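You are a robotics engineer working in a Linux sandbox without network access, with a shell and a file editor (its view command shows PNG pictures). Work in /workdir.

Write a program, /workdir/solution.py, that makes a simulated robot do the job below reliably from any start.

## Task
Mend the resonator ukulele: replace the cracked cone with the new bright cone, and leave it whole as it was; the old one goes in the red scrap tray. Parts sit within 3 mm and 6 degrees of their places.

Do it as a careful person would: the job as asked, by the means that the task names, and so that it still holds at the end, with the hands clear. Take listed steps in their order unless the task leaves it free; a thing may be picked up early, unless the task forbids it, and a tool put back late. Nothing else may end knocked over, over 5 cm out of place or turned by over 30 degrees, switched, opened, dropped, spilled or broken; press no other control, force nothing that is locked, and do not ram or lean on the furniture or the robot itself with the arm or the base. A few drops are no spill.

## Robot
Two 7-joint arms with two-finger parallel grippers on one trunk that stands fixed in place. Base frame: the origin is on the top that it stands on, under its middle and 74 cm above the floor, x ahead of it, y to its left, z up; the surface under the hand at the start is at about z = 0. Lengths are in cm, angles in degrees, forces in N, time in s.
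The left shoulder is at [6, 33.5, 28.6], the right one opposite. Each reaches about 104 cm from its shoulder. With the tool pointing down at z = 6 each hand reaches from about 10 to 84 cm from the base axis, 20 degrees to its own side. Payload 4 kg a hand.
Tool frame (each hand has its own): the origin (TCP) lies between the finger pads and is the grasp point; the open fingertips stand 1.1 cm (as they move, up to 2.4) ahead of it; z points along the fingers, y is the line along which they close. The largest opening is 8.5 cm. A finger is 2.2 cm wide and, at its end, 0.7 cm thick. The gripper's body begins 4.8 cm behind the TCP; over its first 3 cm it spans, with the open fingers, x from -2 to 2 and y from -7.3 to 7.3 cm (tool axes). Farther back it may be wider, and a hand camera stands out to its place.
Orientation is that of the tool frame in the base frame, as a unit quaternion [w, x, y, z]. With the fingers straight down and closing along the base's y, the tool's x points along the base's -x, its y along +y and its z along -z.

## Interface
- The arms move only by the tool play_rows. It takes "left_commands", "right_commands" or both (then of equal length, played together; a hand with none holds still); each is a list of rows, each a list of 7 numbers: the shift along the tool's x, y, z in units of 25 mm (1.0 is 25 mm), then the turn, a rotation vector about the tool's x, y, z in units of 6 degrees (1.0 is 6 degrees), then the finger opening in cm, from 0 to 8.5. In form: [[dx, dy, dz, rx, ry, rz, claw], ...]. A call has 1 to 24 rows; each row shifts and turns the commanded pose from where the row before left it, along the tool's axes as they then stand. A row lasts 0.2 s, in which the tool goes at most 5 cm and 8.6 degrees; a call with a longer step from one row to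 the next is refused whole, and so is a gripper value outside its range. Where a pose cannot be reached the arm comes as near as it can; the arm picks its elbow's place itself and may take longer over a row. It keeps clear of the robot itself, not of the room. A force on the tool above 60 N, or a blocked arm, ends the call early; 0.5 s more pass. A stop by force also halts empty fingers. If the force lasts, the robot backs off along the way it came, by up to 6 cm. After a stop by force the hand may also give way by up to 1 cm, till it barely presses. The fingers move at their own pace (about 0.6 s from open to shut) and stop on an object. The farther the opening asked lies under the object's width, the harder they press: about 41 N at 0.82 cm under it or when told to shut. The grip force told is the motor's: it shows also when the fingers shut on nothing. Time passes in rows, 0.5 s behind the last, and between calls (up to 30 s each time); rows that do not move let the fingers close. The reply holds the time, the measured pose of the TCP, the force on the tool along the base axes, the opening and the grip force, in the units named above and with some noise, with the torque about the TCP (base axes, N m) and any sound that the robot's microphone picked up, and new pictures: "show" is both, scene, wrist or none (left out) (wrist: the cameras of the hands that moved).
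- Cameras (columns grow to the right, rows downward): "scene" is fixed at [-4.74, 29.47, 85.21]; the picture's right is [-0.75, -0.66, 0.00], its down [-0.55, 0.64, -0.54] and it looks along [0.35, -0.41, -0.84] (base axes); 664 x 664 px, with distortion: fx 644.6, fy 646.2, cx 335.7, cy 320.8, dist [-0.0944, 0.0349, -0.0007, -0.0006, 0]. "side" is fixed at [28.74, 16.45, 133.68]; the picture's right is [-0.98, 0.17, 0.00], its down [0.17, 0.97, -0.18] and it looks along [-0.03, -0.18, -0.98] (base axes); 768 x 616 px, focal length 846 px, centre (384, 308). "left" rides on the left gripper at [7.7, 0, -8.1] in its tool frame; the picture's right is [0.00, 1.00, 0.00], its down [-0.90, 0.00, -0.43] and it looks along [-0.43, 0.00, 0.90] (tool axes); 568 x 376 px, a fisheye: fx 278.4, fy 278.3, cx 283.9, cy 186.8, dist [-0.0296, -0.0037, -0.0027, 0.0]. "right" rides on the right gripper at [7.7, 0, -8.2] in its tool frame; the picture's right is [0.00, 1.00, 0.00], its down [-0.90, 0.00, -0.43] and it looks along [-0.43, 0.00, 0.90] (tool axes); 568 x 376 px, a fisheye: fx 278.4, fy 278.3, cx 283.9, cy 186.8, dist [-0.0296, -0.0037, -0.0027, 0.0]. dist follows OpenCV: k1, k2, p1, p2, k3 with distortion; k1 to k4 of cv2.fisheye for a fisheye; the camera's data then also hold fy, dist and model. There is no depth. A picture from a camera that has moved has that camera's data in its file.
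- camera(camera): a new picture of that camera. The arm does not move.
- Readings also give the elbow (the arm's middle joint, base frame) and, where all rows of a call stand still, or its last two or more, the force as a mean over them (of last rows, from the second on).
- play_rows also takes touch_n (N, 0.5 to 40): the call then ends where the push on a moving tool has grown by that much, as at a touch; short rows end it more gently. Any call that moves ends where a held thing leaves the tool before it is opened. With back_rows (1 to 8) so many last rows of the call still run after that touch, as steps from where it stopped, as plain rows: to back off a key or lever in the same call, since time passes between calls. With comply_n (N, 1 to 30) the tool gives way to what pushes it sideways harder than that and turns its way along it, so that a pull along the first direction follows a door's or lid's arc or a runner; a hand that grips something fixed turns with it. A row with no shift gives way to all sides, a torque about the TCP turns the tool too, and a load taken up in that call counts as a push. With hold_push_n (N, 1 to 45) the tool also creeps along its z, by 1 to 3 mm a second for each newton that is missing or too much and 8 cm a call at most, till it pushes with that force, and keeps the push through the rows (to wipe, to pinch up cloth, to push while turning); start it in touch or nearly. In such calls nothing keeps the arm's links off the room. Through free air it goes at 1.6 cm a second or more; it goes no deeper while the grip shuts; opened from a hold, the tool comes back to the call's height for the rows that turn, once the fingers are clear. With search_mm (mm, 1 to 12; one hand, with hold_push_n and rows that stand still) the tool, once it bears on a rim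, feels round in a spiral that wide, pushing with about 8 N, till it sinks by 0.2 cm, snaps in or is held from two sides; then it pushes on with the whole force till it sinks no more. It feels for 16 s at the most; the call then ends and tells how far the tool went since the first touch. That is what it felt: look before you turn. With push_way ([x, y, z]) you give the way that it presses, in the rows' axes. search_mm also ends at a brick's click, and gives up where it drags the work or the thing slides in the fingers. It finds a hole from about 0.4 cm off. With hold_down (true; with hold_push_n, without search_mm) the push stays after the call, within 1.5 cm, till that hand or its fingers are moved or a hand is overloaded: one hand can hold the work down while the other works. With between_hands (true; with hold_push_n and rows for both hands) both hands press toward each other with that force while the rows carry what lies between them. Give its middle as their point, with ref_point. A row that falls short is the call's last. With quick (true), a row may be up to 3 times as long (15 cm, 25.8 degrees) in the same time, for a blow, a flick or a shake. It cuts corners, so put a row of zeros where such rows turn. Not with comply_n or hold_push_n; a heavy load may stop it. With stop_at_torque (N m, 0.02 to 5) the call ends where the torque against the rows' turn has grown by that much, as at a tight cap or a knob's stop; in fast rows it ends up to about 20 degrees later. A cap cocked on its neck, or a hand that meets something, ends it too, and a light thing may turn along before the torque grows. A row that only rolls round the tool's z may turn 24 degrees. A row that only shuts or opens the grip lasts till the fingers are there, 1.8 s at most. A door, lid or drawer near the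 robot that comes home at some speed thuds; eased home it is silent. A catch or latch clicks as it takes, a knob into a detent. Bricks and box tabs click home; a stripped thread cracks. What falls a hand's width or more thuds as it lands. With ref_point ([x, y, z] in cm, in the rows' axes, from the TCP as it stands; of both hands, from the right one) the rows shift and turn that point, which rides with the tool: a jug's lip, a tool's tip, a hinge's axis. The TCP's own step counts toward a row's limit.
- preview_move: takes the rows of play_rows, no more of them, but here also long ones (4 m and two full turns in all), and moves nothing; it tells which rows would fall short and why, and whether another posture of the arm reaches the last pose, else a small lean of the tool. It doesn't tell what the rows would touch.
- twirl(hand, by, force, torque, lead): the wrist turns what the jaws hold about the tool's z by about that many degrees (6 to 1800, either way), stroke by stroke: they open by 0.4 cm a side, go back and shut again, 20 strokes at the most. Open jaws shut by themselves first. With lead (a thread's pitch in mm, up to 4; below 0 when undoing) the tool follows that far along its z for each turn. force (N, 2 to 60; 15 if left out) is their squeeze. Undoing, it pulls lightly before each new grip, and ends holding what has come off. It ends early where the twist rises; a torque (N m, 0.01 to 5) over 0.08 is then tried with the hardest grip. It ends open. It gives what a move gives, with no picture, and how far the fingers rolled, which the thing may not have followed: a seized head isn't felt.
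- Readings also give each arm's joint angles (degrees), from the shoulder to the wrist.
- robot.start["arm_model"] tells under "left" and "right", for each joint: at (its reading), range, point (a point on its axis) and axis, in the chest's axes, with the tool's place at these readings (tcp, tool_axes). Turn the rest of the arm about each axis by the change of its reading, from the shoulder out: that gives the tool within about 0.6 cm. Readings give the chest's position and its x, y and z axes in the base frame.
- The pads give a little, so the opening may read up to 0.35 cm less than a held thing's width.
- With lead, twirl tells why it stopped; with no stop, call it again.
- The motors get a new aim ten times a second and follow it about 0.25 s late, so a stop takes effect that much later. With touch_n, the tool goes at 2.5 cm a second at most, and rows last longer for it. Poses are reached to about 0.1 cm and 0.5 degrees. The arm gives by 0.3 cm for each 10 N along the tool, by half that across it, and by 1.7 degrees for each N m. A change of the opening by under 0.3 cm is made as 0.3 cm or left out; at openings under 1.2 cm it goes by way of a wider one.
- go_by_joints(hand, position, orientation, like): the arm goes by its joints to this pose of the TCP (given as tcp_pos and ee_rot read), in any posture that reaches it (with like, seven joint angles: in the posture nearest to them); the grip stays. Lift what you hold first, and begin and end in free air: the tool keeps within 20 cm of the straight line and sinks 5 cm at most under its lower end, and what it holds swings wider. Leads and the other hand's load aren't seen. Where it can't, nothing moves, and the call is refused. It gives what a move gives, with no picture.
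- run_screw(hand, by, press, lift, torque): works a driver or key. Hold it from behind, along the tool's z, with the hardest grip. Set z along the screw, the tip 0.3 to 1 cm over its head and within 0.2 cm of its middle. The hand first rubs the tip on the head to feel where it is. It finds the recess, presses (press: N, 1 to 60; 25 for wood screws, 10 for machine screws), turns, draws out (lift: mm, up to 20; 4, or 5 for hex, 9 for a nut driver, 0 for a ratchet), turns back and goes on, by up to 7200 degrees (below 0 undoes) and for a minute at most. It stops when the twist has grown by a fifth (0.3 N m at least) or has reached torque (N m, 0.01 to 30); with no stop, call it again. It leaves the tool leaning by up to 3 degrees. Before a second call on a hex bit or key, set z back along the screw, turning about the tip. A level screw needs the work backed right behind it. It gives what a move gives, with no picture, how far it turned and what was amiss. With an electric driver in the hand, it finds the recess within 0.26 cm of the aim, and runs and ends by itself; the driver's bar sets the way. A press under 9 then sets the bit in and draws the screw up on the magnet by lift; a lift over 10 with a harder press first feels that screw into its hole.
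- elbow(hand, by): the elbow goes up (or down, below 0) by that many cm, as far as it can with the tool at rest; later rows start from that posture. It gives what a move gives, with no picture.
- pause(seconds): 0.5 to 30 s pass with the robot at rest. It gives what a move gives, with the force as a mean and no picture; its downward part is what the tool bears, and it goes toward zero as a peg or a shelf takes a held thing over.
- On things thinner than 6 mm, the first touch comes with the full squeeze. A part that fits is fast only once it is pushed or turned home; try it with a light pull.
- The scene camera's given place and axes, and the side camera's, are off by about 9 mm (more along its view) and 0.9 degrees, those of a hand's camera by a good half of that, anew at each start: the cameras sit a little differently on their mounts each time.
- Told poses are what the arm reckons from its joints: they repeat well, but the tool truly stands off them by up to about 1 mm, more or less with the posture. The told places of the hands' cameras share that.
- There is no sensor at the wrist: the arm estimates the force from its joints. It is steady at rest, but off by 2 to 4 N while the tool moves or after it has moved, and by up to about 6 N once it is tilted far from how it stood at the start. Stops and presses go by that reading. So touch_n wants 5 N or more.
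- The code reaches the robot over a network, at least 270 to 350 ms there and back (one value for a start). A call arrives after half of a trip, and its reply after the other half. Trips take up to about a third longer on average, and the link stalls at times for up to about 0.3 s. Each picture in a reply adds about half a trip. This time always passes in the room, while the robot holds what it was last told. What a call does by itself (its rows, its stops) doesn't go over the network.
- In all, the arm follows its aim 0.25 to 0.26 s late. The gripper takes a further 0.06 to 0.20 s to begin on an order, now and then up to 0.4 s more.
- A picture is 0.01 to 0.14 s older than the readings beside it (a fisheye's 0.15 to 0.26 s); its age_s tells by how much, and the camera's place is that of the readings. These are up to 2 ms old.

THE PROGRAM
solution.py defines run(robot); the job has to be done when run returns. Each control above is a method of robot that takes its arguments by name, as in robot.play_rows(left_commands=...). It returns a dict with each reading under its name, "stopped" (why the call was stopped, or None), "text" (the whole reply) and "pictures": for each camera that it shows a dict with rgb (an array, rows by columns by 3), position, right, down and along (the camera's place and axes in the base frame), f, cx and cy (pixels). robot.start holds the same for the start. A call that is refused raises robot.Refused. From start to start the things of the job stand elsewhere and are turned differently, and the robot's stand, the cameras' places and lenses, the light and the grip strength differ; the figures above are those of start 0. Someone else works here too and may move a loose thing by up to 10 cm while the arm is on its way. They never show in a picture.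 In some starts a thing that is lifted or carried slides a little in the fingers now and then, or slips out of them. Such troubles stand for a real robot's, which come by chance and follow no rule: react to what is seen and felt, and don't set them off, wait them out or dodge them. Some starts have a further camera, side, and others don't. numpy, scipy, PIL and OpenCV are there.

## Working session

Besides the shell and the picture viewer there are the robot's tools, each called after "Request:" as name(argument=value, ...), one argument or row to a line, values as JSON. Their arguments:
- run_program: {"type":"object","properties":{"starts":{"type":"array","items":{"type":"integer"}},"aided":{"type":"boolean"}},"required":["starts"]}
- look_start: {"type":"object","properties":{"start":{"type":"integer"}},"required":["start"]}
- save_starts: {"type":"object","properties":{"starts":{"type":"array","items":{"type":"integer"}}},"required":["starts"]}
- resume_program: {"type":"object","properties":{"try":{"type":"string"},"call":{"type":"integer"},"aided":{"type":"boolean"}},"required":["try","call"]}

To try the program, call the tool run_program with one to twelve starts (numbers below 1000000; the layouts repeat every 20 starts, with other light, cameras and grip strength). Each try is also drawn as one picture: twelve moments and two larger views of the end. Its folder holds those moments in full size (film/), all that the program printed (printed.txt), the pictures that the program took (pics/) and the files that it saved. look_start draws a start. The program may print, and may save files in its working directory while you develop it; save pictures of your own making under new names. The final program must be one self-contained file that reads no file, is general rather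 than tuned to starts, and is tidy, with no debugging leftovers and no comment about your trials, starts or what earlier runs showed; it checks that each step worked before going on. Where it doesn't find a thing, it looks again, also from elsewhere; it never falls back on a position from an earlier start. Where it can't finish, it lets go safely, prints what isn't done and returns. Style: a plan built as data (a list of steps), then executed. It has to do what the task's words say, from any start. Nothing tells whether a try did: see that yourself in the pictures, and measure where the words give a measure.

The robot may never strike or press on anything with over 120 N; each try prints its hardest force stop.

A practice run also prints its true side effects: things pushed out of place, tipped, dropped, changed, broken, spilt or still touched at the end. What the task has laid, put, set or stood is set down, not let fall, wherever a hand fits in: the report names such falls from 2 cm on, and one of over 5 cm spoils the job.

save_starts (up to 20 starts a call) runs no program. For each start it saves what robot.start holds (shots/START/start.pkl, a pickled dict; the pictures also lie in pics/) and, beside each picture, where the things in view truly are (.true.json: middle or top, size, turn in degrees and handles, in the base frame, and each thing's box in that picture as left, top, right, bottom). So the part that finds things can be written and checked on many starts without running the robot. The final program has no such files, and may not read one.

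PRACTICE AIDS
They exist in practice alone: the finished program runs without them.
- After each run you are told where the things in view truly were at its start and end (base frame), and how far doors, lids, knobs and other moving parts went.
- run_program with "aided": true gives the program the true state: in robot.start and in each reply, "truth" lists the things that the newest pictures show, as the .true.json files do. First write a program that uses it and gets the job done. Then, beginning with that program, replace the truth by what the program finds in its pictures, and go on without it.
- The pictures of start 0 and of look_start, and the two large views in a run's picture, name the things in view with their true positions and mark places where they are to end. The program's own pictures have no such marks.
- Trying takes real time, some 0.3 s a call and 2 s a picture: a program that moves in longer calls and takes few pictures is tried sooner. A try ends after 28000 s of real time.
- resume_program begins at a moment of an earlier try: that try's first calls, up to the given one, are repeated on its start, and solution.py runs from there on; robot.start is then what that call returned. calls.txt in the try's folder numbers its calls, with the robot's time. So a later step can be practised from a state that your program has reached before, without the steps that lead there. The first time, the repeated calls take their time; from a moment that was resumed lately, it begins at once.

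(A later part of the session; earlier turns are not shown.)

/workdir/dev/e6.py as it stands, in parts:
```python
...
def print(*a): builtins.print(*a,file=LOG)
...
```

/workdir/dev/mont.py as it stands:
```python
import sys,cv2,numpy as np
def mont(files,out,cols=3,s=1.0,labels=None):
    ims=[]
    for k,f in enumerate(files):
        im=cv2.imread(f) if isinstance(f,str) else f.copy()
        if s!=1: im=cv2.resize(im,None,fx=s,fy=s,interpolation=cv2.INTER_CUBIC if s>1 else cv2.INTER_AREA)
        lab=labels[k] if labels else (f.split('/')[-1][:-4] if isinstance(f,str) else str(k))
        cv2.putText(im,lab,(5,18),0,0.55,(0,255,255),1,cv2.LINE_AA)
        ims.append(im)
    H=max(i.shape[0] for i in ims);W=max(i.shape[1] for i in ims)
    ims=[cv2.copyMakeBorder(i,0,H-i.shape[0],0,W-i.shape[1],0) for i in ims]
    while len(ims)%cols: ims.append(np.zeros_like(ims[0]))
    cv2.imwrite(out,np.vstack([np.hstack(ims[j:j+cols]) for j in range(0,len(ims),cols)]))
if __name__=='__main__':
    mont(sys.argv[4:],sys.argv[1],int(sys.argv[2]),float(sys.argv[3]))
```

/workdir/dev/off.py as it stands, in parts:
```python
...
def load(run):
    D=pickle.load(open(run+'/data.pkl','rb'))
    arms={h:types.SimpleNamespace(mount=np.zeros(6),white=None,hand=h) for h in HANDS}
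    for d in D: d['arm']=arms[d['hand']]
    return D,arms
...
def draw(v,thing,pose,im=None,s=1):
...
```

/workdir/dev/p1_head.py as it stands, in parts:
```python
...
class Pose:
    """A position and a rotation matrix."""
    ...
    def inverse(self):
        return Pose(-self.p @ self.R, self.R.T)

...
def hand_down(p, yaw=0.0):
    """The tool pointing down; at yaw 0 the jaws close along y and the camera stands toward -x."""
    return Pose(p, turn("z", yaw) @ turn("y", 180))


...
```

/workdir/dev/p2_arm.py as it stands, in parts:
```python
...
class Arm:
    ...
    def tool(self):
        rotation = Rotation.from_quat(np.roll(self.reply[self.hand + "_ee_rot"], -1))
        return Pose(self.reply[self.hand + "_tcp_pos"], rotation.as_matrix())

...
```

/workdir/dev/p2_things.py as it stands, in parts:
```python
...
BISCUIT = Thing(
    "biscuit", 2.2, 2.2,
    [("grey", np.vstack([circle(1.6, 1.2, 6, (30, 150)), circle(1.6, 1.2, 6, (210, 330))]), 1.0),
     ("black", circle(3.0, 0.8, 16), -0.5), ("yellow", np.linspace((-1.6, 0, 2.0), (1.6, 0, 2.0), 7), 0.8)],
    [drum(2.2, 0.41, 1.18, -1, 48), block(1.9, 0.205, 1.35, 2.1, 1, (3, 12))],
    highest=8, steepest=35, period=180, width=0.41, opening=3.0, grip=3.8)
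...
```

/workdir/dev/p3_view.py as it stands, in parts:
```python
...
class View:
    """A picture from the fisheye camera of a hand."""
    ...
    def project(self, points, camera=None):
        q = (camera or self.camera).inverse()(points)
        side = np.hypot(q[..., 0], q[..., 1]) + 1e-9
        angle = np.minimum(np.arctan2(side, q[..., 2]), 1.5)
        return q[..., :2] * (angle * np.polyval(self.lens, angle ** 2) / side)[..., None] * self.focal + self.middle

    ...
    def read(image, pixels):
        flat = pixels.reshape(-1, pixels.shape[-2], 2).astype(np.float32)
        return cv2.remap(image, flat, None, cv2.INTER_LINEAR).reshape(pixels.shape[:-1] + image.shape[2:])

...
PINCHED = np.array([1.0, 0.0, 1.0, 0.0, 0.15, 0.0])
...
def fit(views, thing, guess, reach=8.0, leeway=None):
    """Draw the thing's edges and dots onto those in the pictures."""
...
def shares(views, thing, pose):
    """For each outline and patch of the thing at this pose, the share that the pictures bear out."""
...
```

```bash
cd /workdir && cat dev/hook.py dev/off.py && cat runs/010_start1/log.txt
```

```text
# ======================= development logging (not part of the final program) =======================
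import pickle as _pickle, time as _time, traceback as _tb
np.set_printoptions(precision=2, suppress=True, linewidth=200)
_LOG = open('log.txt', 'w', buffering=1); _DATA = []; _T = {}; _S = dict(n=0, t=0)
def _log(*a): print(f"[{_S['n']:3d} {_S['t']:6.1f}]", *a, file=_LOG)
_NAME = {'cover plate': 'cover plate', 'biscuit': 'bridge biscuit', 'cracked cone': 'cracked cone', 'bright cone': 'bright cone', 'red tray': 'red scrap tray', 'ukulele': 'resonator ukulele'}
def _err(thing, pose):
    t = _T.get(_NAME[thing.name])
    if t is None or pose is None: return ''
    c = pose([0, 19, 3.5] if thing.name == 'ukulele' else [0, 0, thing.height / 2])
    return f"err {c - t['centre']} true tilt {t['tilt']} yaw {wrap(t['yaw'] + 90):.0f}"
def _p(pose): return None if pose is None else f"{pose.p} tilt {pose.tilt:.1f} yaw {pose.yaw:.1f}"
_call = Arm.call
def _call2(self, control, **kw):
    _S['n'] += 1
    try: return _call(self, control, **kw)
    finally:
        r = self.reply; _S['t'] = r['t']
        for t in r.get('truth', []):
            if 'centre' in t: _T[t['name']] = t
        extra = [l[:110] for l in r['text'].split('\n') if not l.startswith(('left', 'right', 'chest', 't:', 'taken')) and 'changed by as much' not in l]
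        if extra: _log('   text', control, extra, self.tool.p)
Arm.call = _call2
_look = Arm.look
def _look2(self):
    r = self.robot.camera(camera=self.hand); _S['n'] += 1
    for t in r.get('truth', []):
        if 'centre' in t: _T[t['name']] = t
    v = View(r['pictures'][self.hand], self, self.bench.places.get(UKULELE)); v.k = len(_DATA)
    _DATA.append(dict(n=_S['n'], hand=self.hand, pic=r['pictures'][self.hand], tool=(self.tool.p, self.tool.R), width=self.width, mount=self.mount, white=self.white,
                      truth=dict(_T), places={t.name: (p.p, p.R) for t, p in self.bench.places.items()}, holding=self.holding and self.holding.name))
    return v
Arm.look = _look2
_find = find
def find(views, thing, guess, within=0.0):
    t0 = _time.time(); pose = _find(views, thing, guess, within)
    _log('  find', thing.name + ('*' if thing is UPTURNED else ''), [v.k for v in views], _p(pose), '' if pose is None else shares(views, thing, pose), _err(thing, pose), f'{_time.time() - t0:.1f}s')
    return pose
def _wrap(name, after=None):
    f = getattr(Job, name)
    def g(self, *a, **kw):
        if after is None: _log(name.upper(), *[x.name for x in a if isinstance(x, Thing)])
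        t0 = _time.time()
        try: out = f(self, *a, **kw)
        except Trouble as e: _log('  !!', name, e); raise
        if after: after(self, a, out, _time.time() - t0)
        return out
    setattr(Job, name, g)
    for k, s in enumerate(PLAN):
        if s.action is f: PLAN[k] = s._replace(action=g)
for _n in 'adjust_cameras survey set_aside scrap seat press_home take put search free_hand'.split(): _wrap(_n)
_wrap('choose', lambda j, a, o, dt: _log('  choose', o.arm.hand, f'cost {o.cost:.1f} yaw {hand_yaw((j.places[a[0]] * o.hold.inverse()).R):.0f} lean {180 - o.hold.tilt:.0f} ->', _p(o.goal), f'{dt:.1f}s'))
_wrap('check_grip', lambda j, a, o, dt: _log('  grip', len(_DATA) - 1, j.arm.hold.p, f'tilt {180 - j.arm.hold.tilt:.1f} w {j.arm.width}', _err(j.arm.holding, j.arm.tool * j.arm.hold)))
_wrap('seated', lambda j, a, o, dt: _log('  seated', a[0].name, o, _p(j.seat_of(a[0]).inverse() * j.places[a[0]])))
_release = Job.release
def _release2(self):
    _log('  release', _p(self.arm.tool * self.arm.hold), _err(self.arm.holding, self.arm.tool * self.arm.hold)); _release(self)
Job.release = _release2
_run = run
def run(robot):
    global print
    real = print
    def quiet(*a, **kw):
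        if 'file' in kw: return real(*a, **kw)
        _log('PRINT', *a)
        if a[0] != 'done:': real(*a)
    print = quiet
    try: _run(robot)
    except Exception: real(_tb.format_exc()); _log(_tb.format_exc())
    _pickle.dump(_DATA, open('data.pkl', 'wb'))
import sys,pickle,glob,types,time
sys.path.insert(0,'/workdir/dev')
from mont import mont
from functools import cached_property
from scipy.optimize import least_squares
PARTS=['p1_head.py','p2_things.py','p3_view.py']
for f in PARTS: exec(open('/workdir/dev/'+f).read())
np.set_printoptions(precision=2,suppress=True,linewidth=170)
def load(run):
    D=pickle.load(open(run+'/data.pkl','rb'))
    arms={h:types.SimpleNamespace(mount=np.zeros(6),white=None,hand=h) for h in HANDS}
    for d in D: d['arm']=arms[d['hand']]
    return D,arms
def view(d,uk=None):
    a=d['arm'];a.tool=Pose(*d['tool']);a.width=d['width']
    return View(d['pic'],a,uk)
HALF={'cover plate':1.95,'bridge biscuit':1.1,'cracked cone':1.55,'bright cone':1.55,'red scrap tray':1.0}
def true(d,name):
    t=d['truth'][name];c=np.array(t['centre'])
    if name=='resonator ukulele':
        R=turn('z',t['yaw']+90);return Pose([*(c-R@[0,19,0])[:2],0],R)
    z=c[2]-HALF[name]
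    for k in (0,.4,3.4,5.4,6.1):
        if abs(z-k)<.06:z=k
    return level(c[0],c[1],z,t['yaw']+90)
RUNS=sorted(glob.glob('/workdir/runs/008_start*'))
def circ(r,z,n=40,a0=0,a1=360):
    a=np.radians(np.linspace(a0,a1,n,endpoint=False));return np.c_[r*np.cos(a),r*np.sin(a),np.full(n,z)]
def calibrated(run):
    mounts=pickle.load(open('/workdir/tmp/mounts.pkl','rb'));D,arms=load(run)
    for h in HANDS:
        arms[h].mount=mounts[run,h];cs=[]
        for d in [d for d in D if d['tag']=='cal' and d['hand']==h]:
            v=view(d);cs.append(v.read(v.raw,v.project(true(d,'cover plate')(circ(7.7,.85)))))
        cs=np.vstack(cs);m=np.median(cs[cs.max(1)<235],0);arms[h].white=m/m.max()*255
    return D
def plan(v,P,xr,yr,z,res,grid=1,gam=1):
    X,Y=np.meshgrid(np.arange(*xr,res),np.arange(*yr,res),indexing='ij')
    im=v.read(v.raw,v.project(P(np.stack([X,Y,np.full_like(X,z)],-1))))[...,::-1]
    im=np.clip(255*(im/255)**gam,0,255).astype(np.uint8).copy()
    for x in np.arange(np.ceil(xr[0]/grid)*grid,xr[1],grid):
        for y in np.arange(np.ceil(yr[0]/grid)*grid,yr[1],grid):
            cv2.circle(im,(int(round((y-yr[0])/res)),int(round((x-xr[0])/res))),2 if (x%5==0 and y%5==0) else 0,(0,255,255),-1)
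    return im

TH={'cover plate':COVER,'bridge biscuit':BISCUIT,'cracked cone':CRACKED,'bright cone':BRIGHT,'red scrap tray':TRAY,'resonator ukulele':UKULELE}
def draw(v,thing,pose,im=None,s=1):
    if im is None: im=cv2.resize(np.clip(v.raw,0,255).astype(np.uint8)[...,::-1],None,fx=s,fy=s,interpolation=cv2.INTER_CUBIC)
    E=np.vstack(thing.outlines);m=match_edges(v,E,pose,3.0)
    pts=pose(E[:,:3]);sight=v.camera.p-pts;uv=v.project(pts)
    seen=((sight*(E[:,3:6]@pose.R.T)).sum(1)*(sight*(E[:,6:9]@pose.R.T)).sum(1)<0)&v.shows(pts,uv)
    for p in uv[seen]: cv2.circle(im,tuple(np.round((p+.5)*s-.5).astype(int).tolist()),1,(0,0,255),-1)
    for p in m.pixels: cv2.circle(im,tuple(np.round((p+.5)*s-.5).astype(int).tolist()),1,(0,255,0),-1)
    return im
[  3    5.1] PRINT done: clear the view
[  3    5.1] ADJUST_CAMERAS
[ 10   29.7]   find cover plate [0] [38.91 -9.53  6.17] tilt 0.2 yaw 0.5 [0.98 0.83 0.96 1.   0.96 1.  ] err [-0.88 -0.02  0.72] true tilt 0 yaw 0 0.9s
[ 18   52.4]   find cover plate [1] [38.95 -9.63  6.2 ] tilt 0.2 yaw 0.5 [0.94 0.83 0.99 1.   0.74 1.  ] err [-0.85 -0.12  0.75] true tilt 0 yaw 0 0.1s
[ 18   52.4]   find cover plate [2] [39.04 -9.57  6.2 ] tilt 0.1 yaw 0.5 [0.98 0.7  0.97 0.95 0.95 0.79] err [-0.76 -0.06  0.75] true tilt 0 yaw 0 0.1s
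[ 18   52.4]   find cover plate [3] [39.07 -8.88  6.17] tilt 0.2 yaw 0.6 [0.96 0.82 0.97 0.98 0.9  1.  ] err [-0.72  0.62  0.72] true tilt 0 yaw 0 0.1s
[ 18   52.4]   find cover plate [4] [39.71 -8.6   6.2 ] tilt 0.2 yaw 0.6 [0.96 0.52 0.96 0.99 0.79 1.  ] err [-0.08  0.9   0.75] true tilt 0 yaw 0 0.6s
[ 27   75.5]   find cover plate [5] [39.5  -9.39  5.75] tilt 0.5 yaw 0.1 [0.98 0.64 0.6  0.93 0.97 1.  ] err [-0.29  0.11  0.3 ] true tilt 0 yaw 0 0.1s
[ 35   97.4]   find cover plate [6] [39.57 -9.39  5.82] tilt 0.5 yaw 0.2 [0.95 0.83 0.99 1.   0.81 1.  ] err [-0.21  0.1   0.37] true tilt 0 yaw 0 0.1s
[ 35   97.4]   find cover plate [7] [39.58 -9.4   5.85] tilt 0.5 yaw 0.2 [0.98 0.75 0.99 0.97 0.9  0.86] err [-0.2   0.09  0.4 ] true tilt 0 yaw 0 0.1s
[ 35   97.4]   find cover plate [8] [39.64 -9.48  5.78] tilt 0.4 yaw 0.1 [0.98 0.83 0.99 0.99 0.9  1.  ] err [-0.14  0.02  0.33] true tilt 0 yaw 0 0.1s
[ 35   97.4]   find cover plate [9] [39.78 -9.54  5.87] tilt 0.3 yaw 0.1 [0.95 0.66 0.96 0.99 0.84 1.  ] err [-0.01 -0.04  0.42] true tilt 0 yaw 0 0.1s
[ 35   97.4] PRINT done: adjust the hand cameras on the cover plate
[ 35   97.4] SURVEY
[ 41  114.4]   find ukulele [10, 11, 12] [39.7  -9.44  0.  ] tilt 0.0 yaw 0.0 [0.99 0.97 0.84 0.93 0.89] err [-0.1   0.06 -0.  ] true tilt 0 yaw 0 0.3s
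[ 41  114.4]   find ukulele [10, 11, 12] None   0.2s
[ 41  114.4]   find red tray [10, 11, 12] [ 31.23 -33.06  -0.  ] tilt 0.0 yaw 0.0 [0.87 0.93 0.92] err [-0.07 -0.06 -0.  ] true tilt 0 yaw 0 1.1s
[ 41  114.4]   find bright cone [10, 11, 12] [27.16 11.53  0.06] tilt 0.1 yaw 0.0 [0.99 0.56 0.93 0.92 0.93] err [-0.14  0.03  0.01] true tilt 0 yaw 0 1.2s
[ 41  114.4] PRINT done: find the things and the free room
[ 41  114.4] SET_ASIDE cover plate
[ 41  114.4] TAKE cover plate
[ 41  114.4]   choose left cost 11.2 yaw 0 lean 0 -> [18. -6.  0.] tilt 0.0 yaw -30.0 0.2s
[ 47  134.8]   find cover plate [13, 14] [39.75 -9.38  5.4 ] tilt 0.3 yaw 0.0 [0.94 0.78 0.99 0.99 0.79 1.  ] err [-0.04  0.12 -0.05] true tilt 0 yaw 0 0.2s
[ 49  138.6]   find cover plate [15] [39.75 -9.34  5.4 ] tilt 0.2 yaw 0.1 [0.88 0.8  0.99 0.96 0.76 1.  ] err [-0.04  0.16 -0.05] true tilt 0 yaw 0 0.1s
[ 53  145.3]    text play_rows ['heard: pop'] [39.82 -9.41 11.15]
[ 54  145.3]   grip 16 [0.  0.  4.5] tilt 0.0 w 1.76 err [0.01 0.07 0.1 ] true tilt 0 yaw 0
[ 54  145.3] PUT
[ 56  151.7]   grip 17 [0.  0.  4.6] tilt 0.4 w 1.76 err [ 0.06  0.05 -0.08] true tilt 0 yaw -30
[ 59  154.4]   grip 18 [-0.01  0.    4.55] tilt 0.3 w 1.76 err [ 0.04  0.03 -0.02] true tilt 0 yaw -30
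[ 61  158.2]   release [17.98 -6.03 -0.01] tilt 0.2 yaw -29.9 err [-0.02  0.08 -0.06] true tilt 0 yaw -30
[ 65  162.8]   find cover plate [19] [17.96 -6.   -0.01] tilt 0.3 yaw -30.3 [0.98 0.69 0.99 0.99 0.98 1.  ] err [-0.02  0.1  -0.06] true tilt 0 yaw -30 0.1s
[ 65  162.8] PRINT done: lift off the cover plate
[ 65  162.8] SET_ASIDE biscuit
[ 65  162.8] TAKE biscuit
[ 65  162.8]   choose left cost 5.1 yaw 0 lean 0 -> [ 26. -18.   0.] tilt 0.0 yaw 0.0 0.2s
[ 71  180.3]   find biscuit [20, 21] [39.7  -9.37  6.04] tilt 0.9 yaw -0.1 [0.71 0.82 1.   1.   1.  ] err [-0.08  0.13 -0.06] true tilt 0 yaw 0 0.2s
[ 73  184.1]   find biscuit [22] [39.76 -9.32  5.93] tilt 0.7 yaw -0.3 [0.9  0.86 1.   0.97 1.  ] err [-0.03  0.19 -0.17] true tilt 0 yaw 0 0.1s
[ 78  190.6]   grip 23 [ 0.34 -0.    3.43] tilt 3.0 w 0.39 err [-0.3   0.02  0.41] true tilt 1 yaw 0
[ 78  190.6] PUT
[ 80  196.3]   grip 24 [ 0.34 -0.    3.43] tilt 3.0 w 0.39 err [-0.27  0.07  0.36] true tilt 5 yaw 0
[ 83  199.3]   grip 25 [ 0.19 -0.    3.43] tilt 1.4 w 0.39 err [-0.25  0.1   0.32] true tilt 5 yaw 0
[ 86  202.1]   grip 26 [ 0.19 -0.    3.43] tilt 1.4 w 0.39 err [-0.22  0.01  0.3 ] true tilt 1 yaw 0
[ 88  205.5]   release [ 26.01 -18.01   0.38] tilt 0.3 yaw -0.0 err [-0.19  0.09  0.38] true tilt 1 yaw 0
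[ 92  210.1]   find biscuit [27] [ 26.1  -17.95   0.18] tilt 1.9 yaw -0.4 [0.91 0.95 1.   1.   1.  ] err [-0.07  0.15  0.18] true tilt 0 yaw 0 0.1s
[ 92  210.1] PRINT done: lift off the biscuit
[ 92  210.1] SCRAP cracked cone
[ 92  210.1]   choose left cost 2.3 yaw -15 lean 0 -> [ 31.23 -33.06   0.4 ] tilt 0.0 yaw 0.0 0.0s
[ 96  221.2]   find red tray [28, 29] [ 31.3  -32.91   0.  ] tilt 0.0 yaw 0.1 [0.82 0.97 0.96] err [-0.    0.09  0.  ] true tilt 0 yaw 0 0.1s
[ 96  221.2] TAKE cracked cone
[ 96  221.2]   choose left cost 2.2 yaw -15 lean 0 -> [ 31.3  -32.91   0.4 ] tilt 0.0 yaw 0.0 0.0s
[102  238.5]   find cracked cone [30, 31] [39.7  -9.32  3.44] tilt 0.2 yaw 0.0 [0.91 0.95 1.   0.9  1.  ] err [-0.1   0.08 -0.01] true tilt 0 yaw 0 0.1s
[104  242.2]   find cracked cone [32] [39.72 -9.32  3.43] tilt 0.4 yaw 0.0 [0.86 0.96 0.96 0.88 1.  ] err [-0.07  0.09 -0.02] true tilt 0 yaw 0 0.0s
[109  249.2]   grip 33 [-0.03  0.1   4.49] tilt 0.6 w 3.63 err [ 0.01  0.11 -0.  ] true tilt 0 yaw 0
[109  249.2] PUT
[111  255.2]   grip 34 [-0.04  0.11  4.48] tilt 0.5 w 3.63 err [0.02 0.1  0.  ] true tilt 0 yaw 0
[114  258.7]   grip 35 [-0.02  0.11  4.5 ] tilt 0.6 w 3.63 err [-0.01  0.13 -0.05] true tilt 1 yaw 0
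[116  262.8]   release [ 31.3  -32.98   0.42] tilt 0.1 yaw 0.1 err [ 0.    0.13 -0.03] true tilt 0 yaw 0
[123  277.8]   find red tray [36, 37] [ 31.29 -32.97   0.  ] tilt 0.0 yaw 0.0 [0.92 0.98 0.97] err [-0.01  0.03  0.  ] true tilt 0 yaw 0 0.1s
[123  277.8]   find cracked cone [36, 37] [ 31.26 -33.18   0.29] tilt 0.3 yaw 0.1 [0.99 0.85 0.9  0.99 1.  ] err [-0.03  0.02 -0.16] true tilt 0 yaw 0 0.1s
[123  277.8] PRINT done: lay the cracked cone in the red tray
[123  277.8] SEAT bright cone
[123  277.8]   choose left cost 0.1 yaw 0 lean 0 -> [39.7  -9.44  3.4 ] tilt 0.0 yaw 0.0 0.0s
[127  288.9]   find ukulele [38, 39] [39.68 -9.33 -0.  ] tilt 0.0 yaw -0.2 [0.99 0.97 0.67 1.   0.98] err [-0.06  0.17 -0.  ] true tilt 0 yaw 0 0.1s
[127  288.9] TAKE bright cone
[127  288.9]   choose left cost 0.1 yaw 0 lean 0 -> [39.68 -9.33  3.4 ] tilt 0.0 yaw 0.0 0.0s
[132  304.9]   find bright cone [40, 41] [27.23 11.62  0.02] tilt 0.3 yaw 0.0 [0.96 0.78 0.91 0.99 1.  ] err [-0.07  0.12 -0.03] true tilt 0 yaw 0 0.1s
[134  308.7]   find bright cone [42] [27.25 11.62  0.01] tilt 0.2 yaw 0.0 [0.97 0.96 0.92 0.97 0.99] err [-0.04  0.13 -0.04] true tilt 0 yaw 0 0.0s
[139  315.9]   grip 43 [-0.1   0.07  4.44] tilt 0.1 w 3.78 err [0.01 0.12 0.08] true tilt 0 yaw 0
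[139  315.9] PUT
[141  321.8]   grip 44 [-0.04  0.1   4.42] tilt 0.4 w 3.78 err [-0.03  0.12 -0.05] true tilt 0 yaw 0
[144  324.9]   grip 45 [-0.01  0.08  4.38] tilt 0.3 w 3.78 err [-0.05  0.18 -0.03] true tilt 0 yaw 0
[146  331.6]   release [39.82 -9.4   3.48] tilt 0.3 yaw -0.0 err [0.01 0.11 0.03] true tilt 0 yaw 0
[153  346.8]   find bright cone [46, 47] [39.67 -9.37  3.41] tilt 0.2 yaw -0.0 [0.9  0.81 0.85 0.91 1.  ] err [-0.03  0.13 -0.04] true tilt 0 yaw 0 0.1s
[153  346.8]   seated bright cone True [-0.01 -0.04  0.01] tilt 0.2 yaw 0.2
[153  346.8] PRINT done: set the bright cone in the well
[153  346.8] SEAT biscuit
[153  346.8]   choose left cost 0.4 yaw -0 lean 0 -> [39.67 -9.37  6.1 ] tilt 0.0 yaw -0.2 0.0s
[157  357.8]   find ukulele [48, 49] [39.69 -9.34 -0.  ] tilt 0.0 yaw -0.2 [0.97 0.96 0.69 0.99 0.97] err [-0.05  0.16 -0.  ] true tilt 0 yaw 0 0.1s
[157  357.8]   find bright cone [48, 49] [39.68 -9.37  3.43] tilt 0.3 yaw -0.0 [0.87 0.84 0.9  0.91 1.  ] err [-0.02  0.13 -0.02] true tilt 0 yaw 0 0.1s
[157  357.8]   seated bright cone True [-0.01 -0.03  0.03] tilt 0.3 yaw 0.2
[157  357.8] TAKE biscuit
[157  357.8]   choose left cost 0.4 yaw -0 lean 0 -> [39.68 -9.37  6.1 ] tilt 0.0 yaw -0.2 0.0s
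[163  375.3]   find biscuit [50, 51] [ 26.16 -17.96   0.05] tilt 0.7 yaw -0.1 [0.88 0.93 1.   1.   1.  ] err [-0.03  0.15  0.05] true tilt 0 yaw 0 0.1s
[165  379.1]   find biscuit [52] [ 26.21 -17.9   -0.01] tilt 0.5 yaw 0.1 [0.79 0.95 1.   0.97 1.  ] err [ 0.02  0.2  -0.01] true tilt 0 yaw 0 0.1s
[170  385.6]   grip 53 [0.  0.  3.8] tilt 0.0 w 0.39 err [-0.05 -0.02  0.1 ] true tilt 1 yaw 0
[170  385.6] PUT
[172  391.1]   grip 54 [0.  0.  3.8] tilt 0.0 w 0.39 err [-0.16  0.06  0.13] true tilt 1 yaw 0
[175  394.0]   grip 55 [0.  0.  3.8] tilt 0.0 w 0.39 err [-0.11 -0.05  0.1 ] true tilt 1 yaw 0
[177  398.3]   release [39.68 -9.34  6.15] tilt 0.3 yaw -0.2 err [-0.01  0.05  0.05] true tilt 1 yaw 0
[184  413.3]   find biscuit [56, 57] [39.68 -9.31  6.04] tilt 4.5 yaw -0.9 [0.97 0.79 1.   0.79 1.  ] err [-0.04  0.11 -0.06] true tilt 0 yaw 0 0.1s
[184  413.3]   seated biscuit False [-0.01  0.06 -0.06] tilt 4.5 yaw -0.7
[184  413.3]   !! seat the biscuit does not sit in its place
[184  413.3] PRINT setback (set the biscuit on the cone): the biscuit does not sit in its place
[184  413.3] FREE_HAND
[184  413.3] SEAT biscuit
[184  413.3] SET_ASIDE biscuit
[184  413.3] TAKE biscuit
[184  413.3]   choose left cost 5.2 yaw -1 lean 0 -> [26. 10.  0.] tilt 0.0 yaw -0.9 0.2s
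[189  429.4]   find biscuit [58, 59] [39.66 -9.32  6.04] tilt 6.0 yaw -1.1 [0.97 0.77 1.   0.88 1.  ] err [-0.03  0.11 -0.07] true tilt 0 yaw 0 0.1s
[191  433.1]   find biscuit [60] [39.8  -9.29  5.91] tilt 0.6 yaw -0.2 [0.94 0.95 1.   0.77 0.97] err [-0.    0.12 -0.19] true tilt 0 yaw 0 0.1s
[196  439.7]   grip 61 [0.  0.  3.8] tilt 0.0 w 0.39 err [ 0.06 -0.    0.06] true tilt 0 yaw -1
[196  439.7] PUT
[199  447.3]   grip 62 [0.16 0.   3.56] tilt 1.2 w 0.39 err [-0.17  0.06  0.3 ] true tilt 2 yaw -1
[202  450.2]   grip 63 [0.23 0.   3.57] tilt 0.4 w 0.39 err [-0.22  0.03  0.24] true tilt 1 yaw -1
[204  453.6]   release [26.   10.    0.33] tilt 0.4 yaw -0.6 err [-0.19  0.    0.33] true tilt 2 yaw -1
[208  458.0]   find biscuit [64] [26.15 10.06  0.07] tilt 2.0 yaw -1.2 [0.97 0.86 1.   1.   1.  ] err [-0.11  0.06  0.07] true tilt 0 yaw -1 0.1s
[208  458.0]   choose left cost 0.2 yaw -1 lean 0 -> [39.68 -9.37  6.1 ] tilt 0.0 yaw -0.2 0.0s
[212  469.0]   find ukulele [65, 66] [39.68 -9.33 -0.  ] tilt 0.0 yaw -0.2 [0.94 0.98 0.66 0.98 1.  ] err [-0.07  0.17 -0.  ] true tilt 0 yaw 0 0.1s
[212  469.0]   find bright cone [65, 66] [39.7  -9.31  3.4 ] tilt 0.4 yaw -0.0 [0.92 0.85 0.85 0.88 1.  ] err [-0.09  0.1  -0.05] true tilt 0 yaw 0 0.1s
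[212  469.0]   seated bright cone True [ 0.02  0.02 -0.  ] tilt 0.4 yaw 0.2
[212  469.0] TAKE biscuit
[212  469.0]   choose left cost 0.2 yaw -1 lean 0 -> [39.7  -9.31  6.1 ] tilt 0.0 yaw -0.2 0.0s
[217  485.0]   find biscuit [67, 68] [26.17 10.06  0.08] tilt 1.2 yaw -1.0 [0.96 0.72 1.   1.   1.  ] err [-0.11  0.06  0.08] true tilt 0 yaw -1 0.1s
[219  488.8]   find biscuit [69] [26.26 10.08 -0.03] tilt 0.5 yaw -0.8 [0.96 0.95 1.   0.98 1.  ] err [-0.04  0.08 -0.03] true tilt 0 yaw -1 0.1s
[224  495.3]   grip 70 [0.  0.  3.8] tilt 0.0 w 0.39 err [-0.09 -0.01  0.1 ] true tilt 1 yaw -1
[224  495.3] PUT
[227  502.9]   grip 71 [0.  0.  3.8] tilt 0.0 w 0.39 err [-0.07 -0.03  0.04] true tilt 1 yaw 0
[230  505.8]   grip 72 [0.  0.  3.8] tilt 0.0 w 0.39 err [-0.09  0.02 -0.  ] true tilt 1 yaw 0
[232  510.3]   release [39.7  -9.29  6.11] tilt 0.1 yaw -0.3 err [-0.1   0.01  0.01] true tilt 1 yaw 0
[239  525.2]   find biscuit [73, 74] [39.73 -9.32  5.94] tilt 2.5 yaw -0.8 [0.97 0.85 1.   0.84 1.  ] err [-0.03  0.09 -0.16] true tilt 0 yaw 0 0.1s
[239  525.2]   seated biscuit True [ 0.03 -0.02 -0.16] tilt 2.5 yaw -0.7
[239  525.2] PRINT done: set the biscuit on the cone
[239  525.2] FREE_HAND
[239  525.2] SEAT cover plate
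[239  525.2]   choose left cost 1.6 yaw -30 lean 0 -> [39.68 -9.33  5.4 ] tilt 0.0 yaw -0.2 0.0s
[243  536.3]   find ukulele [75, 76] [39.69 -9.33 -0.  ] tilt 0.0 yaw -0.2 [0.95 0.96 0.67 0.98 0.98] err [-0.06  0.17 -0.  ] true tilt 0 yaw 0 0.1s
[243  536.3]   find biscuit [75, 76] [39.74 -9.3   5.93] tilt 1.8 yaw -0.7 [0.96 0.88 1.   0.77 1.  ] err [-0.03  0.11 -0.17] true tilt 0 yaw 0 0.1s
[243  536.3]   seated biscuit True [ 0.04  0.   -0.17] tilt 1.8 yaw -0.5
[243  536.3] TAKE cover plate
[243  536.3]   choose left cost 1.6 yaw -30 lean 0 -> [39.69 -9.33  5.4 ] tilt 0.0 yaw -0.2 0.0s
[249  554.0]   find cover plate [77, 78] [17.97 -5.97 -0.01] tilt 0.3 yaw -30.3 [0.99 0.7  0.98 0.99 0.98 1.  ] err [-0.02  0.13 -0.06] true tilt 0 yaw -30 0.2s
[251  557.8]   find cover plate [79] [17.99 -5.97 -0.01] tilt 0.2 yaw -30.3 [0.97 0.76 0.96 0.95 0.96 1.  ] err [ 0.    0.13 -0.06] true tilt 0 yaw -30 0.1s
[256  564.4]   grip 80 [-0.11  0.    4.58] tilt 0.6 w 1.76 err [ 0.01  0.07 -0.05] true tilt 0 yaw -30
[256  564.4] PUT
[258  570.3]   grip 81 [-0.11  0.    4.58] tilt 0.6 w 1.76 err [ 0.05  0.06 -0.05] true tilt 0 yaw 0
[261  574.0]   grip 82 [-0.11  0.    4.58] tilt 0.6 w 1.76 err [-0.1   0.08 -0.2 ] true tilt 0 yaw 0
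[263  578.8]   release [39.71 -9.41  5.43] tilt 0.3 yaw -0.2 err [ 0.   -0.   -0.12] true tilt 0 yaw 0
[270  593.8]   find cover plate [83, 84] [39.67 -9.32  5.54] tilt 0.3 yaw -0.3 [0.92 0.79 0.99 0.99 0.76 1.  ] err [-0.02  0.09 -0.01] true tilt 0 yaw 0 0.2s
[270  593.8]   seated cover plate True [-0.02  0.02  0.14] tilt 0.3 yaw -0.1
[270  593.8] PRINT done: put the cover plate back
[270  593.8] FREE_HAND
[270  593.8] PRESS_HOME cover plate
[275  607.6]    text play_rows ['heard: snap'] [39.73 -9.38 11.65]
[282  623.0]   find cover plate [85, 86] [39.7  -9.36  5.39] tilt 0.2 yaw -0.3 [0.92 0.78 0.99 0.99 0.78 1.  ] err [ 0.01  0.14 -0.06] true tilt 0 yaw 0 0.2s
[282  623.0]   seated cover plate True [ 0.02 -0.03 -0.01] tilt 0.2 yaw -0.1
[282  623.0] PRINT done: press the cover plate home
[284  631.5] PRINT done: take the hands away
```

```bash
cd /workdir && cat dev/mont.py && cat > dev/off2.py <<'EOF'
exec(open('/workdir/dev/off.py').read())
def load2(run):
    g=glob.glob(f'/workdir/runs/{run}')[0]
    return pickle.load(open(g+'/data.pkl','rb'))
def view2(d):
    a=types.SimpleNamespace(mount=d['mount'],white=d['white'],hand=d['hand'],tool=Pose(*d['tool']),width=d['width'])
    uk=Pose(*d['places']['ukulele']) if 'ukulele' in d['places'] else None
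    return View(d['pic'],a,uk)
def crop(v,im,p,s,half=60):
    u=((v.project(np.array(p))+.5)*s).astype(int);h=half*s
    im=cv2.copyMakeBorder(im,h,h,h,h,cv2.BORDER_CONSTANT)
    return im[u[1]:u[1]+2*h,u[0]:u[0]+2*h]
def sheet(ims,cols,name='/workdir/tmp/a.png'):
    h=max(i.shape[0] for i in ims);w=max(i.shape[1] for i in ims)
    rows=-(-len(ims)//cols);S=np.zeros((rows*h,cols*w,3),np.uint8)
    for k,i in enumerate(ims): S[k//cols*h:k//cols*h+i.shape[0],k%cols*w:k%cols*w+i.shape[1]]=i
    cv2.imwrite(name,S)
EOF
cat > tmp/u1.py <<'EOF'
exec(open('/workdir/dev/off2.py').read())
D=load2('010_start1');ims=[]
for k in (23,25,53,55,62,72):
    d=D[k];v=view2(d);hold=hand_down([0,0,3.8]).inverse()
    nominal=v.tool*hold
    pose=fit([v],BISCUIT,nominal,12.0,PINCHED)
    print(k,(v.tool.inverse()*pose).p,shares([v],BISCUIT,pose),shares([v],BISCUIT,nominal))
    ims.append(crop(v,draw(v,BISCUIT,nominal,s=4),nominal([0,0,1]),4))
sheet(ims,3)
EOF
python3 tmp/u1.py
```

```text
import sys,cv2,numpy as np
def mont(files,out,cols=3,s=1.0,labels=None):
    ims=[]
    for k,f in enumerate(files):
        im=cv2.imread(f) if isinstance(f,str) else f.copy()
        if s!=1: im=cv2.resize(im,None,fx=s,fy=s,interpolation=cv2.INTER_CUBIC if s>1 else cv2.INTER_AREA)
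        lab=labels[k] if labels else (f.split('/')[-1][:-4] if isinstance(f,str) else str(k))
        cv2.putText(im,lab,(5,18),0,0.55,(0,255,255),1,cv2.LINE_AA)
        ims.append(im)
    H=max(i.shape[0] for i in ims);W=max(i.shape[1] for i in ims)
    ims=[cv2.copyMakeBorder(i,0,H-i.shape[0],0,W-i.shape[1],0) for i in ims]
    while len(ims)%cols: ims.append(np.zeros_like(ims[0]))
    cv2.imwrite(out,np.vstack([np.hstack(ims[j:j+cols]) for j in range(0,len(ims),cols)]))
if __name__=='__main__':
    mont(sys.argv[4:],sys.argv[1],int(sys.argv[2]),float(sys.argv[3]))
23 [ 0.34 -0.    3.43] [0.54 0.64 0.88 0.92 0.19] [0.28 0.64 0.88 0.92 0.23]
25 [ 0.2  -0.    3.43] [0.59 0.5  0.88 0.92 0.34] [0.35 0.25 0.88 0.92 0.27]
53 [-0.33  0.    4.35] [0.47 0.5  0.88 0.92 0.29] [0.32 0.61 0.88 0.92 0.25]
55 [0.33 0.   3.4 ] [0.46 0.79 0.88 0.74 0.18] [0.08 0.75 0.88 0.73 0.33]
62 [0.16 0.   3.56] [0.59 0.61 0.88 0.92 0.38] [0.38 0.17 0.88 0.92 0.36]
72 [0.05 0.   3.95] [0.34 0.75 0.88 0.72 0.27] [0.29 0.19 0.88 0.71 0.25]
```

View /workdir/tmp/a.png

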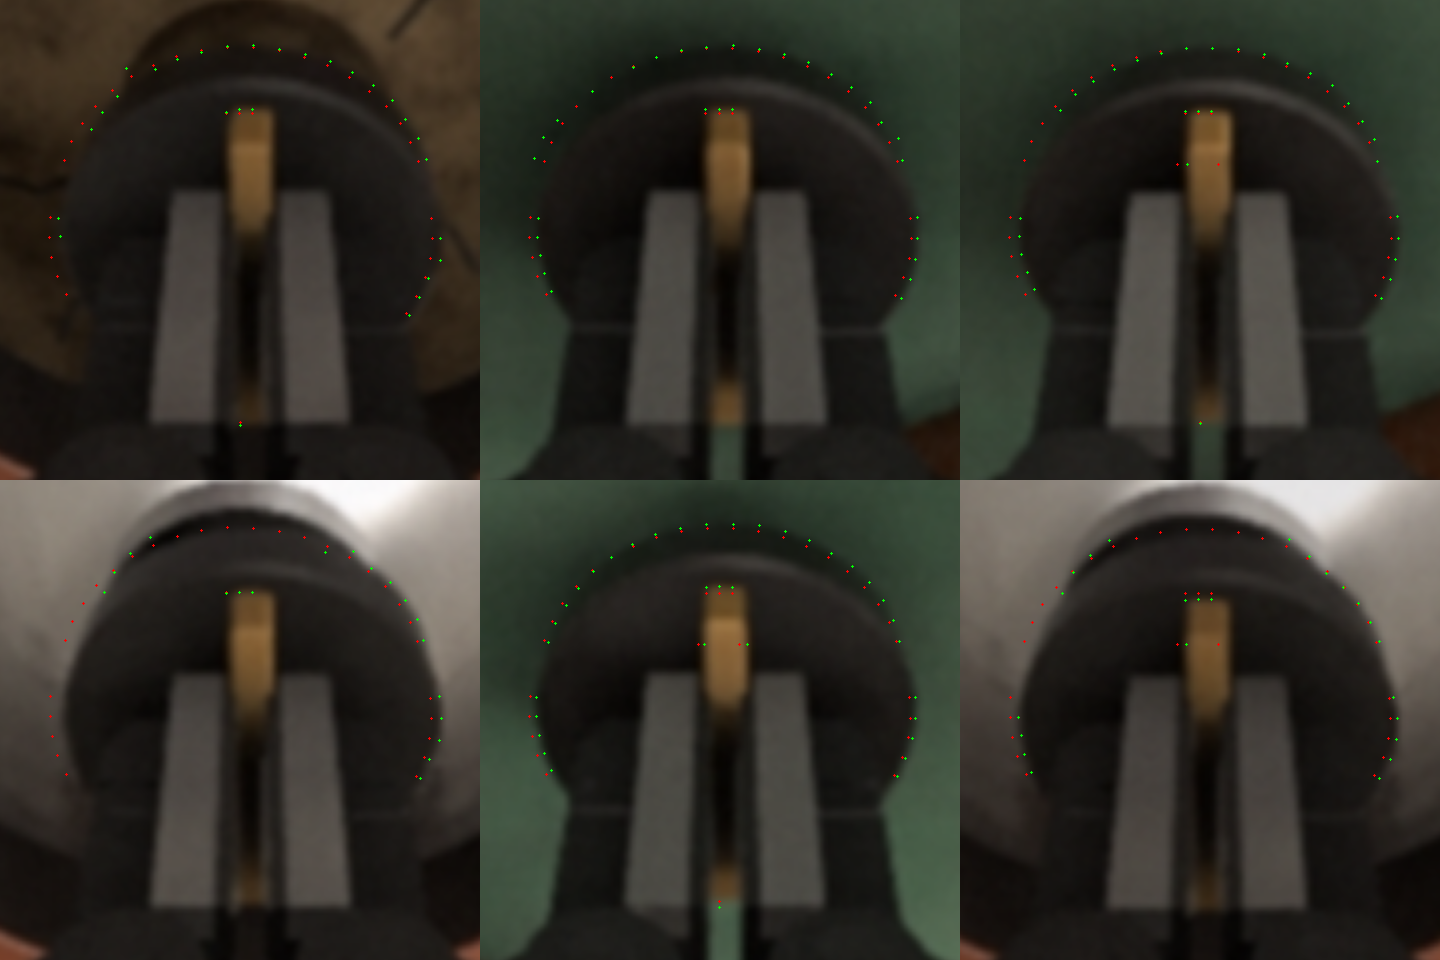

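```bash
cd /workdir && cat tmp/slips.py && python3 tmp/slips.py 2>&1 | head -70; ls runs/008_start3; python3 - <<'EOF'
import pickle
D=pickle.load(open('/workdir/runs/008_start3/data.pkl','rb'))
print([(k,d['tag']) for k,d in enumerate(D)]); print(D[0].keys())
EOF
```

```text
import sys,glob,re,numpy as np
for d in sorted(glob.glob(sys.argv[1])):
    print('==',d);prev=None
    for l in open(d+'/log.txt'):
        m=re.match(r'\s+inhand (\w+) (\w+ \w+) \[(.*?)\] (\S+) (\S+) (\S+) (\S+)',l)
        if m:
            v=np.array([float(x) for x in m[3].split()]+[float(m[4]),float(m[5])])
            if m[1]!='shut' and (np.abs(v-prev)>[.2,.2,.2,1.5,2.5]).any(): print('   slide',m[1],m[2],prev,'->',v,m[7])
            prev=v
        elif l.startswith('put'):
            if abs(float(l.split()[-1]))>.2: print(l.rstrip())
        elif not l.startswith(('grip','[','{','DONE')): print(l.rstrip()[:330])
Traceback (most recent call last):
  File "/workdir/tmp/slips.py", line 2, in <module>
    for d in sorted(glob.glob(sys.argv[1])):
                              ~~~~~~~~^^^
IndexError: list index out of range
calls.txt
data.pkl
film
film.png
log.txt
pics
printed.txt
solution.py
[(0, 'survey'), (1, 'cal'), (2, 'cal'), (3, 'cal'), (4, 'cal'), (5, 'survey'), (6, 'survey'), (7, 'survey'), (8, 'cal'), (9, 'cal'), (10, 'cal'), (11, 'cal'), (12, 'hover cover plate'), (13, 'low cover plate'), (14, 'lifted cover plate'), (15, 'held cover plate'), (16, 'laid cover plate'), (17, 'hover bridge biscuit'), (18, 'low bridge biscuit'), (19, 'lifted bridge biscuit'), (20, 'trouble'), (21, 'trouble')]
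dict_keys(['tag', 'hand', 'pic', 'tool', 'width', 'truth'])
```

```bash
cd /workdir && python3 tmp/slips.py 'runs/00[568]_*' 2>&1 | cut -c1-220 | head -120; grep -h inhand runs/008_start35/log.txt | head -30; sed -n 1,200p dev/e6.py | grep -n inhand -A6 | head -30
```

```text
== runs/005_start1
Traceback (most recent call last):
  File "/workdir/tmp/slips.py", line 4, in <module>
    for l in open(d+'/log.txt'):
             ~~~~^^^^^^^^^^^^^^
FileNotFoundError: [Errno 2] No such file or directory: 'runs/005_start1/log.txt'
  inhand shut cover plate [ 0.02 -0.02  2.58] 0 0 1.76 56.8
  inhand up1 cover plate [0.   0.04 2.62] 0 0 1.76 58.2
34:    def inhand(a, part, tag):
35-        t = spy.T[part.name]; d = a.tool.inverse()(np.array(t['centre']))
36:        print('  inhand', tag, part.name, np.round(d, 2), round(wrap(t['yaw'] + 90 - hand_yaw(a.tool))), t['tilt'], a.read('grip_width'), rig.reply['t'])
37-    def pick(a, part, yaw=None):
38-        for attempt in range(3):
39-            c = tp(part.name); y = wrap(spy.T[part.name]['yaw'] + 90) if yaw is None else yaw
40-            g = hand_down(c + [0, 0, part.gripz - part.half], y)
41-            a.rise(14.5); a.jaws(part.open); a.glide(g.at_height(max(14.5, g.p[2] + 8))); look(a, 'hover ' + part.name)
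42-            for dz in (4, 2.5, 0):
--
48:        print('grip', part.name, a.jaws(0)); a.holding = part; inhand(a, part, 'shut')
49:        a.move(g.shifted([0, 0, 1]), .4); inhand(a, part, 'up1')
50:        a.move(g.at_height(14.5), 1.5); inhand(a, part, 'up'); look(a, 'lifted ' + part.name)
51-    def put(a, part, xy, z, yaw, via=None):
52:        if via is not None: a.glide(hand_down([*via, 14.5], yaw)); inhand(a, part, 'via')
53:        a.glide(hand_down([*xy, 14.5], yaw)); inhand(a, part, 'over')
54:        a.move(hand_down([*xy, min(14, z + part.gripz + (4.2 if z == 3.4 else 2))], yaw), 1.0); inhand(a, part, 'low'); look(a, 'held ' + part.name)
55-        d = tp(part.name)[:2] - xy
56-        if np.linalg.norm(d) > 0.12: xy = xy - d; a.move(hand_down([*xy, a.aim.p[2]], yaw))
57-        t = a.move(hand_down([*xy, z + part.gripz - .5], yaw), 0.2, touch=6)
58:        print('put', part.name, t, round(a.tool.p[2] - z - part.gripz, 2)); inhand(a, part, 'down')
59-        a.holding = None; a.jaws(part.open); a.rise(max(14.5, a.aim.p[2] + 4)); look(a, 'laid ' + part.name)
60-    def calibrate(a, W):
61-        s = 1 if a is L else -1
62-        for dx, dy, z, yaw in [(0, 0, 20, 0), (-2, -7, 15, 0), (-5, 4, 17, 45), (0, -1, 14.5, 90)]:
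63-            a.glide(hand_down([W[0] + dx, W[1] + s * dy, z], s * yaw)); look(a, 'cal')
64-    try:
```

```bash
cd /workdir && python3 tmp/slips.py 'runs/008_*' 2>&1 | cut -c1-200 | head -70; grep -h "inhand" runs/008_start3/log.txt runs/008_start12/log.txt runs/008_start39/log.txt | head -60
```

```text
== runs/008_start12
   TEXT play_rows ['heard: pop']
   TEXT play_rows ['stopped in row 7 (left hand): the held thing left the tool; the commanded pose is now the measured one']
TROUBLE the bridge biscuit left the fingers stopped in row 7 (left hand): the held thing left the tool; the commanded pose is now the measured one [24.32 -7.56 13.13] [ 23.85 -25.8   58.5 ]
== runs/008_start16
   TEXT play_rows ['heard: pop']
MOVED bright cone [27.3 16.5  1.6] [29.8 22.   1.6] -92.0 at dz 4
MOVED bright cone [29.8 22.   1.6] [31.1 24.8  1.6] -92.0 at dz 4
   slide up bright cone [-0.06  0.04  3.07 -1.    0.  ] -> [ 0.23 -0.    3.06 -2.   14.  ] 176.8
   slide down bright cone [ 0.26  0.04  3.05 -2.   14.  ] -> [ 0.01 -0.01  3.   -2.    0.  ] 189.0
== runs/008_start21
   TEXT play_rows ['heard: pop']
== runs/008_start24
   TEXT play_rows ['heard: pop']
   slide over cover plate [-0.07  0.01  2.56  0.    0.  ] -> [0.04 0.02 2.94 0.   0.  ] 65.9
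put cover plate True 0.41
   slide over bridge biscuit [0.04 0.04 2.73 0.   0.  ] -> [0.01 0.07 3.08 0.   0.  ] 94.5
put bridge biscuit True 0.34
== runs/008_start27
   TEXT play_rows ['heard: pop']
== runs/008_start3
   TEXT play_rows ['heard: pop']
   slide over bridge biscuit [0.03 0.01 2.79 0.   1.  ] -> [ 0.04 -0.05  3.14  0.    1.  ] 97.0
   TEXT play_rows ['heard: thud', 'stopped in row 1 (left hand): the held thing left the tool; the commanded pose is now the measured one']
TROUBLE the bridge biscuit left the fingers stopped in row 1 (left hand): the held thing left the tool; the commanded pose is now the measured one [24.32 -7.46 13.66] [ 23.85 -25.8   58.5 ]
== runs/008_start30
   TEXT play_rows ['heard: pop']
   slide via cover plate [-0.03 -0.05  2.67  0.    0.  ] -> [-0.01 -0.01  3.61  0.    0.  ] 82.9
put cover plate True 1.01
== runs/008_start33
   TEXT play_rows ['heard: pop']
   slide over cover plate [ 0.04 -0.03  2.59  0.    0.  ] -> [-0.01 -0.04  2.9   0.    1.  ] 86.0
put cover plate True 0.36
== runs/008_start35
   TEXT play_rows ['heard: pop']
   TEXT play_rows ['stopped in row 3 (left hand): the held thing left the tool; the commanded pose is now the measured one']
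TROUBLE the cover plate left the fingers stopped in row 3 (left hand): the held thing left the tool; the commanded pose is now the measured one [39.85 -4.46 14.57] [ 23.87 -25.83  58.53]
== runs/008_start37
   TEXT play_rows ['heard: pop']
MOVED cover plate [54.9 39.5  2. ] [50.3 35.1  2. ] -54.0 at dz 4
MOVED cover plate [50.3 35.1  2. ] [48.9 33.8  2. ] -53.0 at dz 4
   slide up cover plate [-0.    0.04  2.6   0.    0.  ] -> [-0.01 -0.07  2.6   0.    3.  ] 258.0
   slide via cover plate [-0.01 -0.07  2.6   0.    3.  ] -> [-0.23 -0.02  3.02  0.    7.  ] 260.7
put cover plate True 1.41
== runs/008_start39
   TEXT play_rows ['heard: pop']
   TEXT play_rows ['stopped in row 3 (left hand): the held thing left the tool; the commanded pose is now the measured one']
TROUBLE the cover plate left the fingers stopped in row 3 (left hand): the held thing left the tool; the commanded pose is now the measured one [39.77 -4.5  14.51] [ 23.89 -25.74  58.47]
== runs/008_start8
   TEXT play_rows ['heard: pop']
   slide low cracked cone [0.01 0.01 3.03 0.   1.  ] -> [ 0.02  0.04  3.05 -4.    1.  ] 133.8
   slide via cover plate [-0.05  0.06  2.6   0.    0.  ] -> [-0.07  0.03  3.03  0.    0.  ] 250.3
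   slide over cover plate [-0.07  0.03  3.03  0.    0.  ] -> [-0.09  0.02  3.76  0.    0.  ] 253.5
put cover plate True 1.31
  inhand shut cover plate [ 0.06 -0.02  2.55] 0 0 1.8 58.5
  inhand up1 cover plate [ 0.07 -0.05  2.56] 0 0 1.8 59.9
  inhand up cover plate [0.03 0.05 2.56] 0 1 1.75 61.4
  inhand via cover plate [ 0.03 -0.01  2.59] 0 0 1.75 65.2
  inhand over cover plate [ 0.06 -0.    2.56] 0 0 1.75 67.4
  inhand low cover plate [ 0.04 -0.03  2.58] 0 0 1.75 69.8
  inhand down cover plate [ 0.03 -0.05  2.53] 0 0 1.75 73.9
  inhand shut bridge biscuit [ 0.03 -0.02  2.8 ] 0 1 0.41 91.3
  inhand up1 bridge biscuit [ 0.02 -0.08  2.87] 0 1 0.41 93.0
  inhand up bridge biscuit [0.03 0.01 2.79] 0 1 0.41 94.4
  inhand over bridge biscuit [ 0.04 -0.05  3.14] 0 1 0.41 97.0
  inhand shut cover plate [-0.11  0.04  2.62] 0 0 1.77 60.1
  inhand up1 cover plate [-0.1   0.09  2.64] 0 0 1.77 61.6
  inhand up cover plate [-0.08  0.02  2.68] 0 0 1.77 63.0
  inhand via cover plate [-0.05  0.02  2.62] 0 0 1.77 67.1
  inhand over cover plate [-0.07  0.03  2.61] 0 0 1.77 69.4
  inhand low cover plate [-0.05  0.    2.69] 0 0 1.77 72.0
  inhand down cover plate [-0.07  0.    2.61] 0 0 1.77 76.0
  inhand shut bridge biscuit [0.01 0.01 2.68] 0 0 0.4 93.0
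  inhand up1 bridge biscuit [-0.04  0.03  2.7 ] 0 0 0.4 94.5
  inhand up bridge biscuit [0.   0.03 2.69] 0 0 0.4 96.0
  inhand over bridge biscuit [ 0.01 -0.02  2.64] 0 0 0.4 98.5
  inhand low bridge biscuit [0.02 0.07 2.7 ] 0 0 0.4 101.1
  inhand down bridge biscuit [-0.03  0.02  2.69] 0 0 0.4 105.2
  inhand shut cracked cone [0.   0.01 2.96] 0 0 3.8 122.7
  inhand up1 cracked cone [-0.04 -0.    2.96] 0 0 3.8 124.2
  inhand up cracked cone [-0.03 -0.01  2.97] 0 0 3.8 125.8
  inhand over cracked cone [0.   0.06 3.03] 1 0 3.8 129.1
  inhand low cracked cone [-0.03 -0.    3.01] 0 0 3.8 131.5
  inhand down cracked cone [0.06 0.03 2.98] 0 0 3.8 135.7
  inhand shut bright cone [0.   0.09 2.98] 0 0 3.8 166.8
  inhand up1 bright cone [0.01 0.07 3.03] 0 0 3.8 168.2
  inhand up bright cone [0.08 0.08 2.96] 0 0 3.8 170.2
  inhand over bright cone [ 0.06 -0.    3.01] 0 0 3.8 173.5
  inhand low bright cone [-0.04  0.03  3.02] 0 1 3.8 175.1
  inhand down bright cone [0.01 0.03 2.97] 0 0 3.8 181.1
  inhand shut bridge biscuit [0.01 0.01 2.7 ] 0 0 0.4 211.0
  inhand up1 bridge biscuit [0.02 0.04 2.63] 0 0 0.4 212.4
  inhand shut cover plate [-0.04 -0.01  2.53] 0 0 1.77 60.9
  inhand up1 cover plate [-0.04  0.05  2.55] 0 0 1.77 62.3
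```

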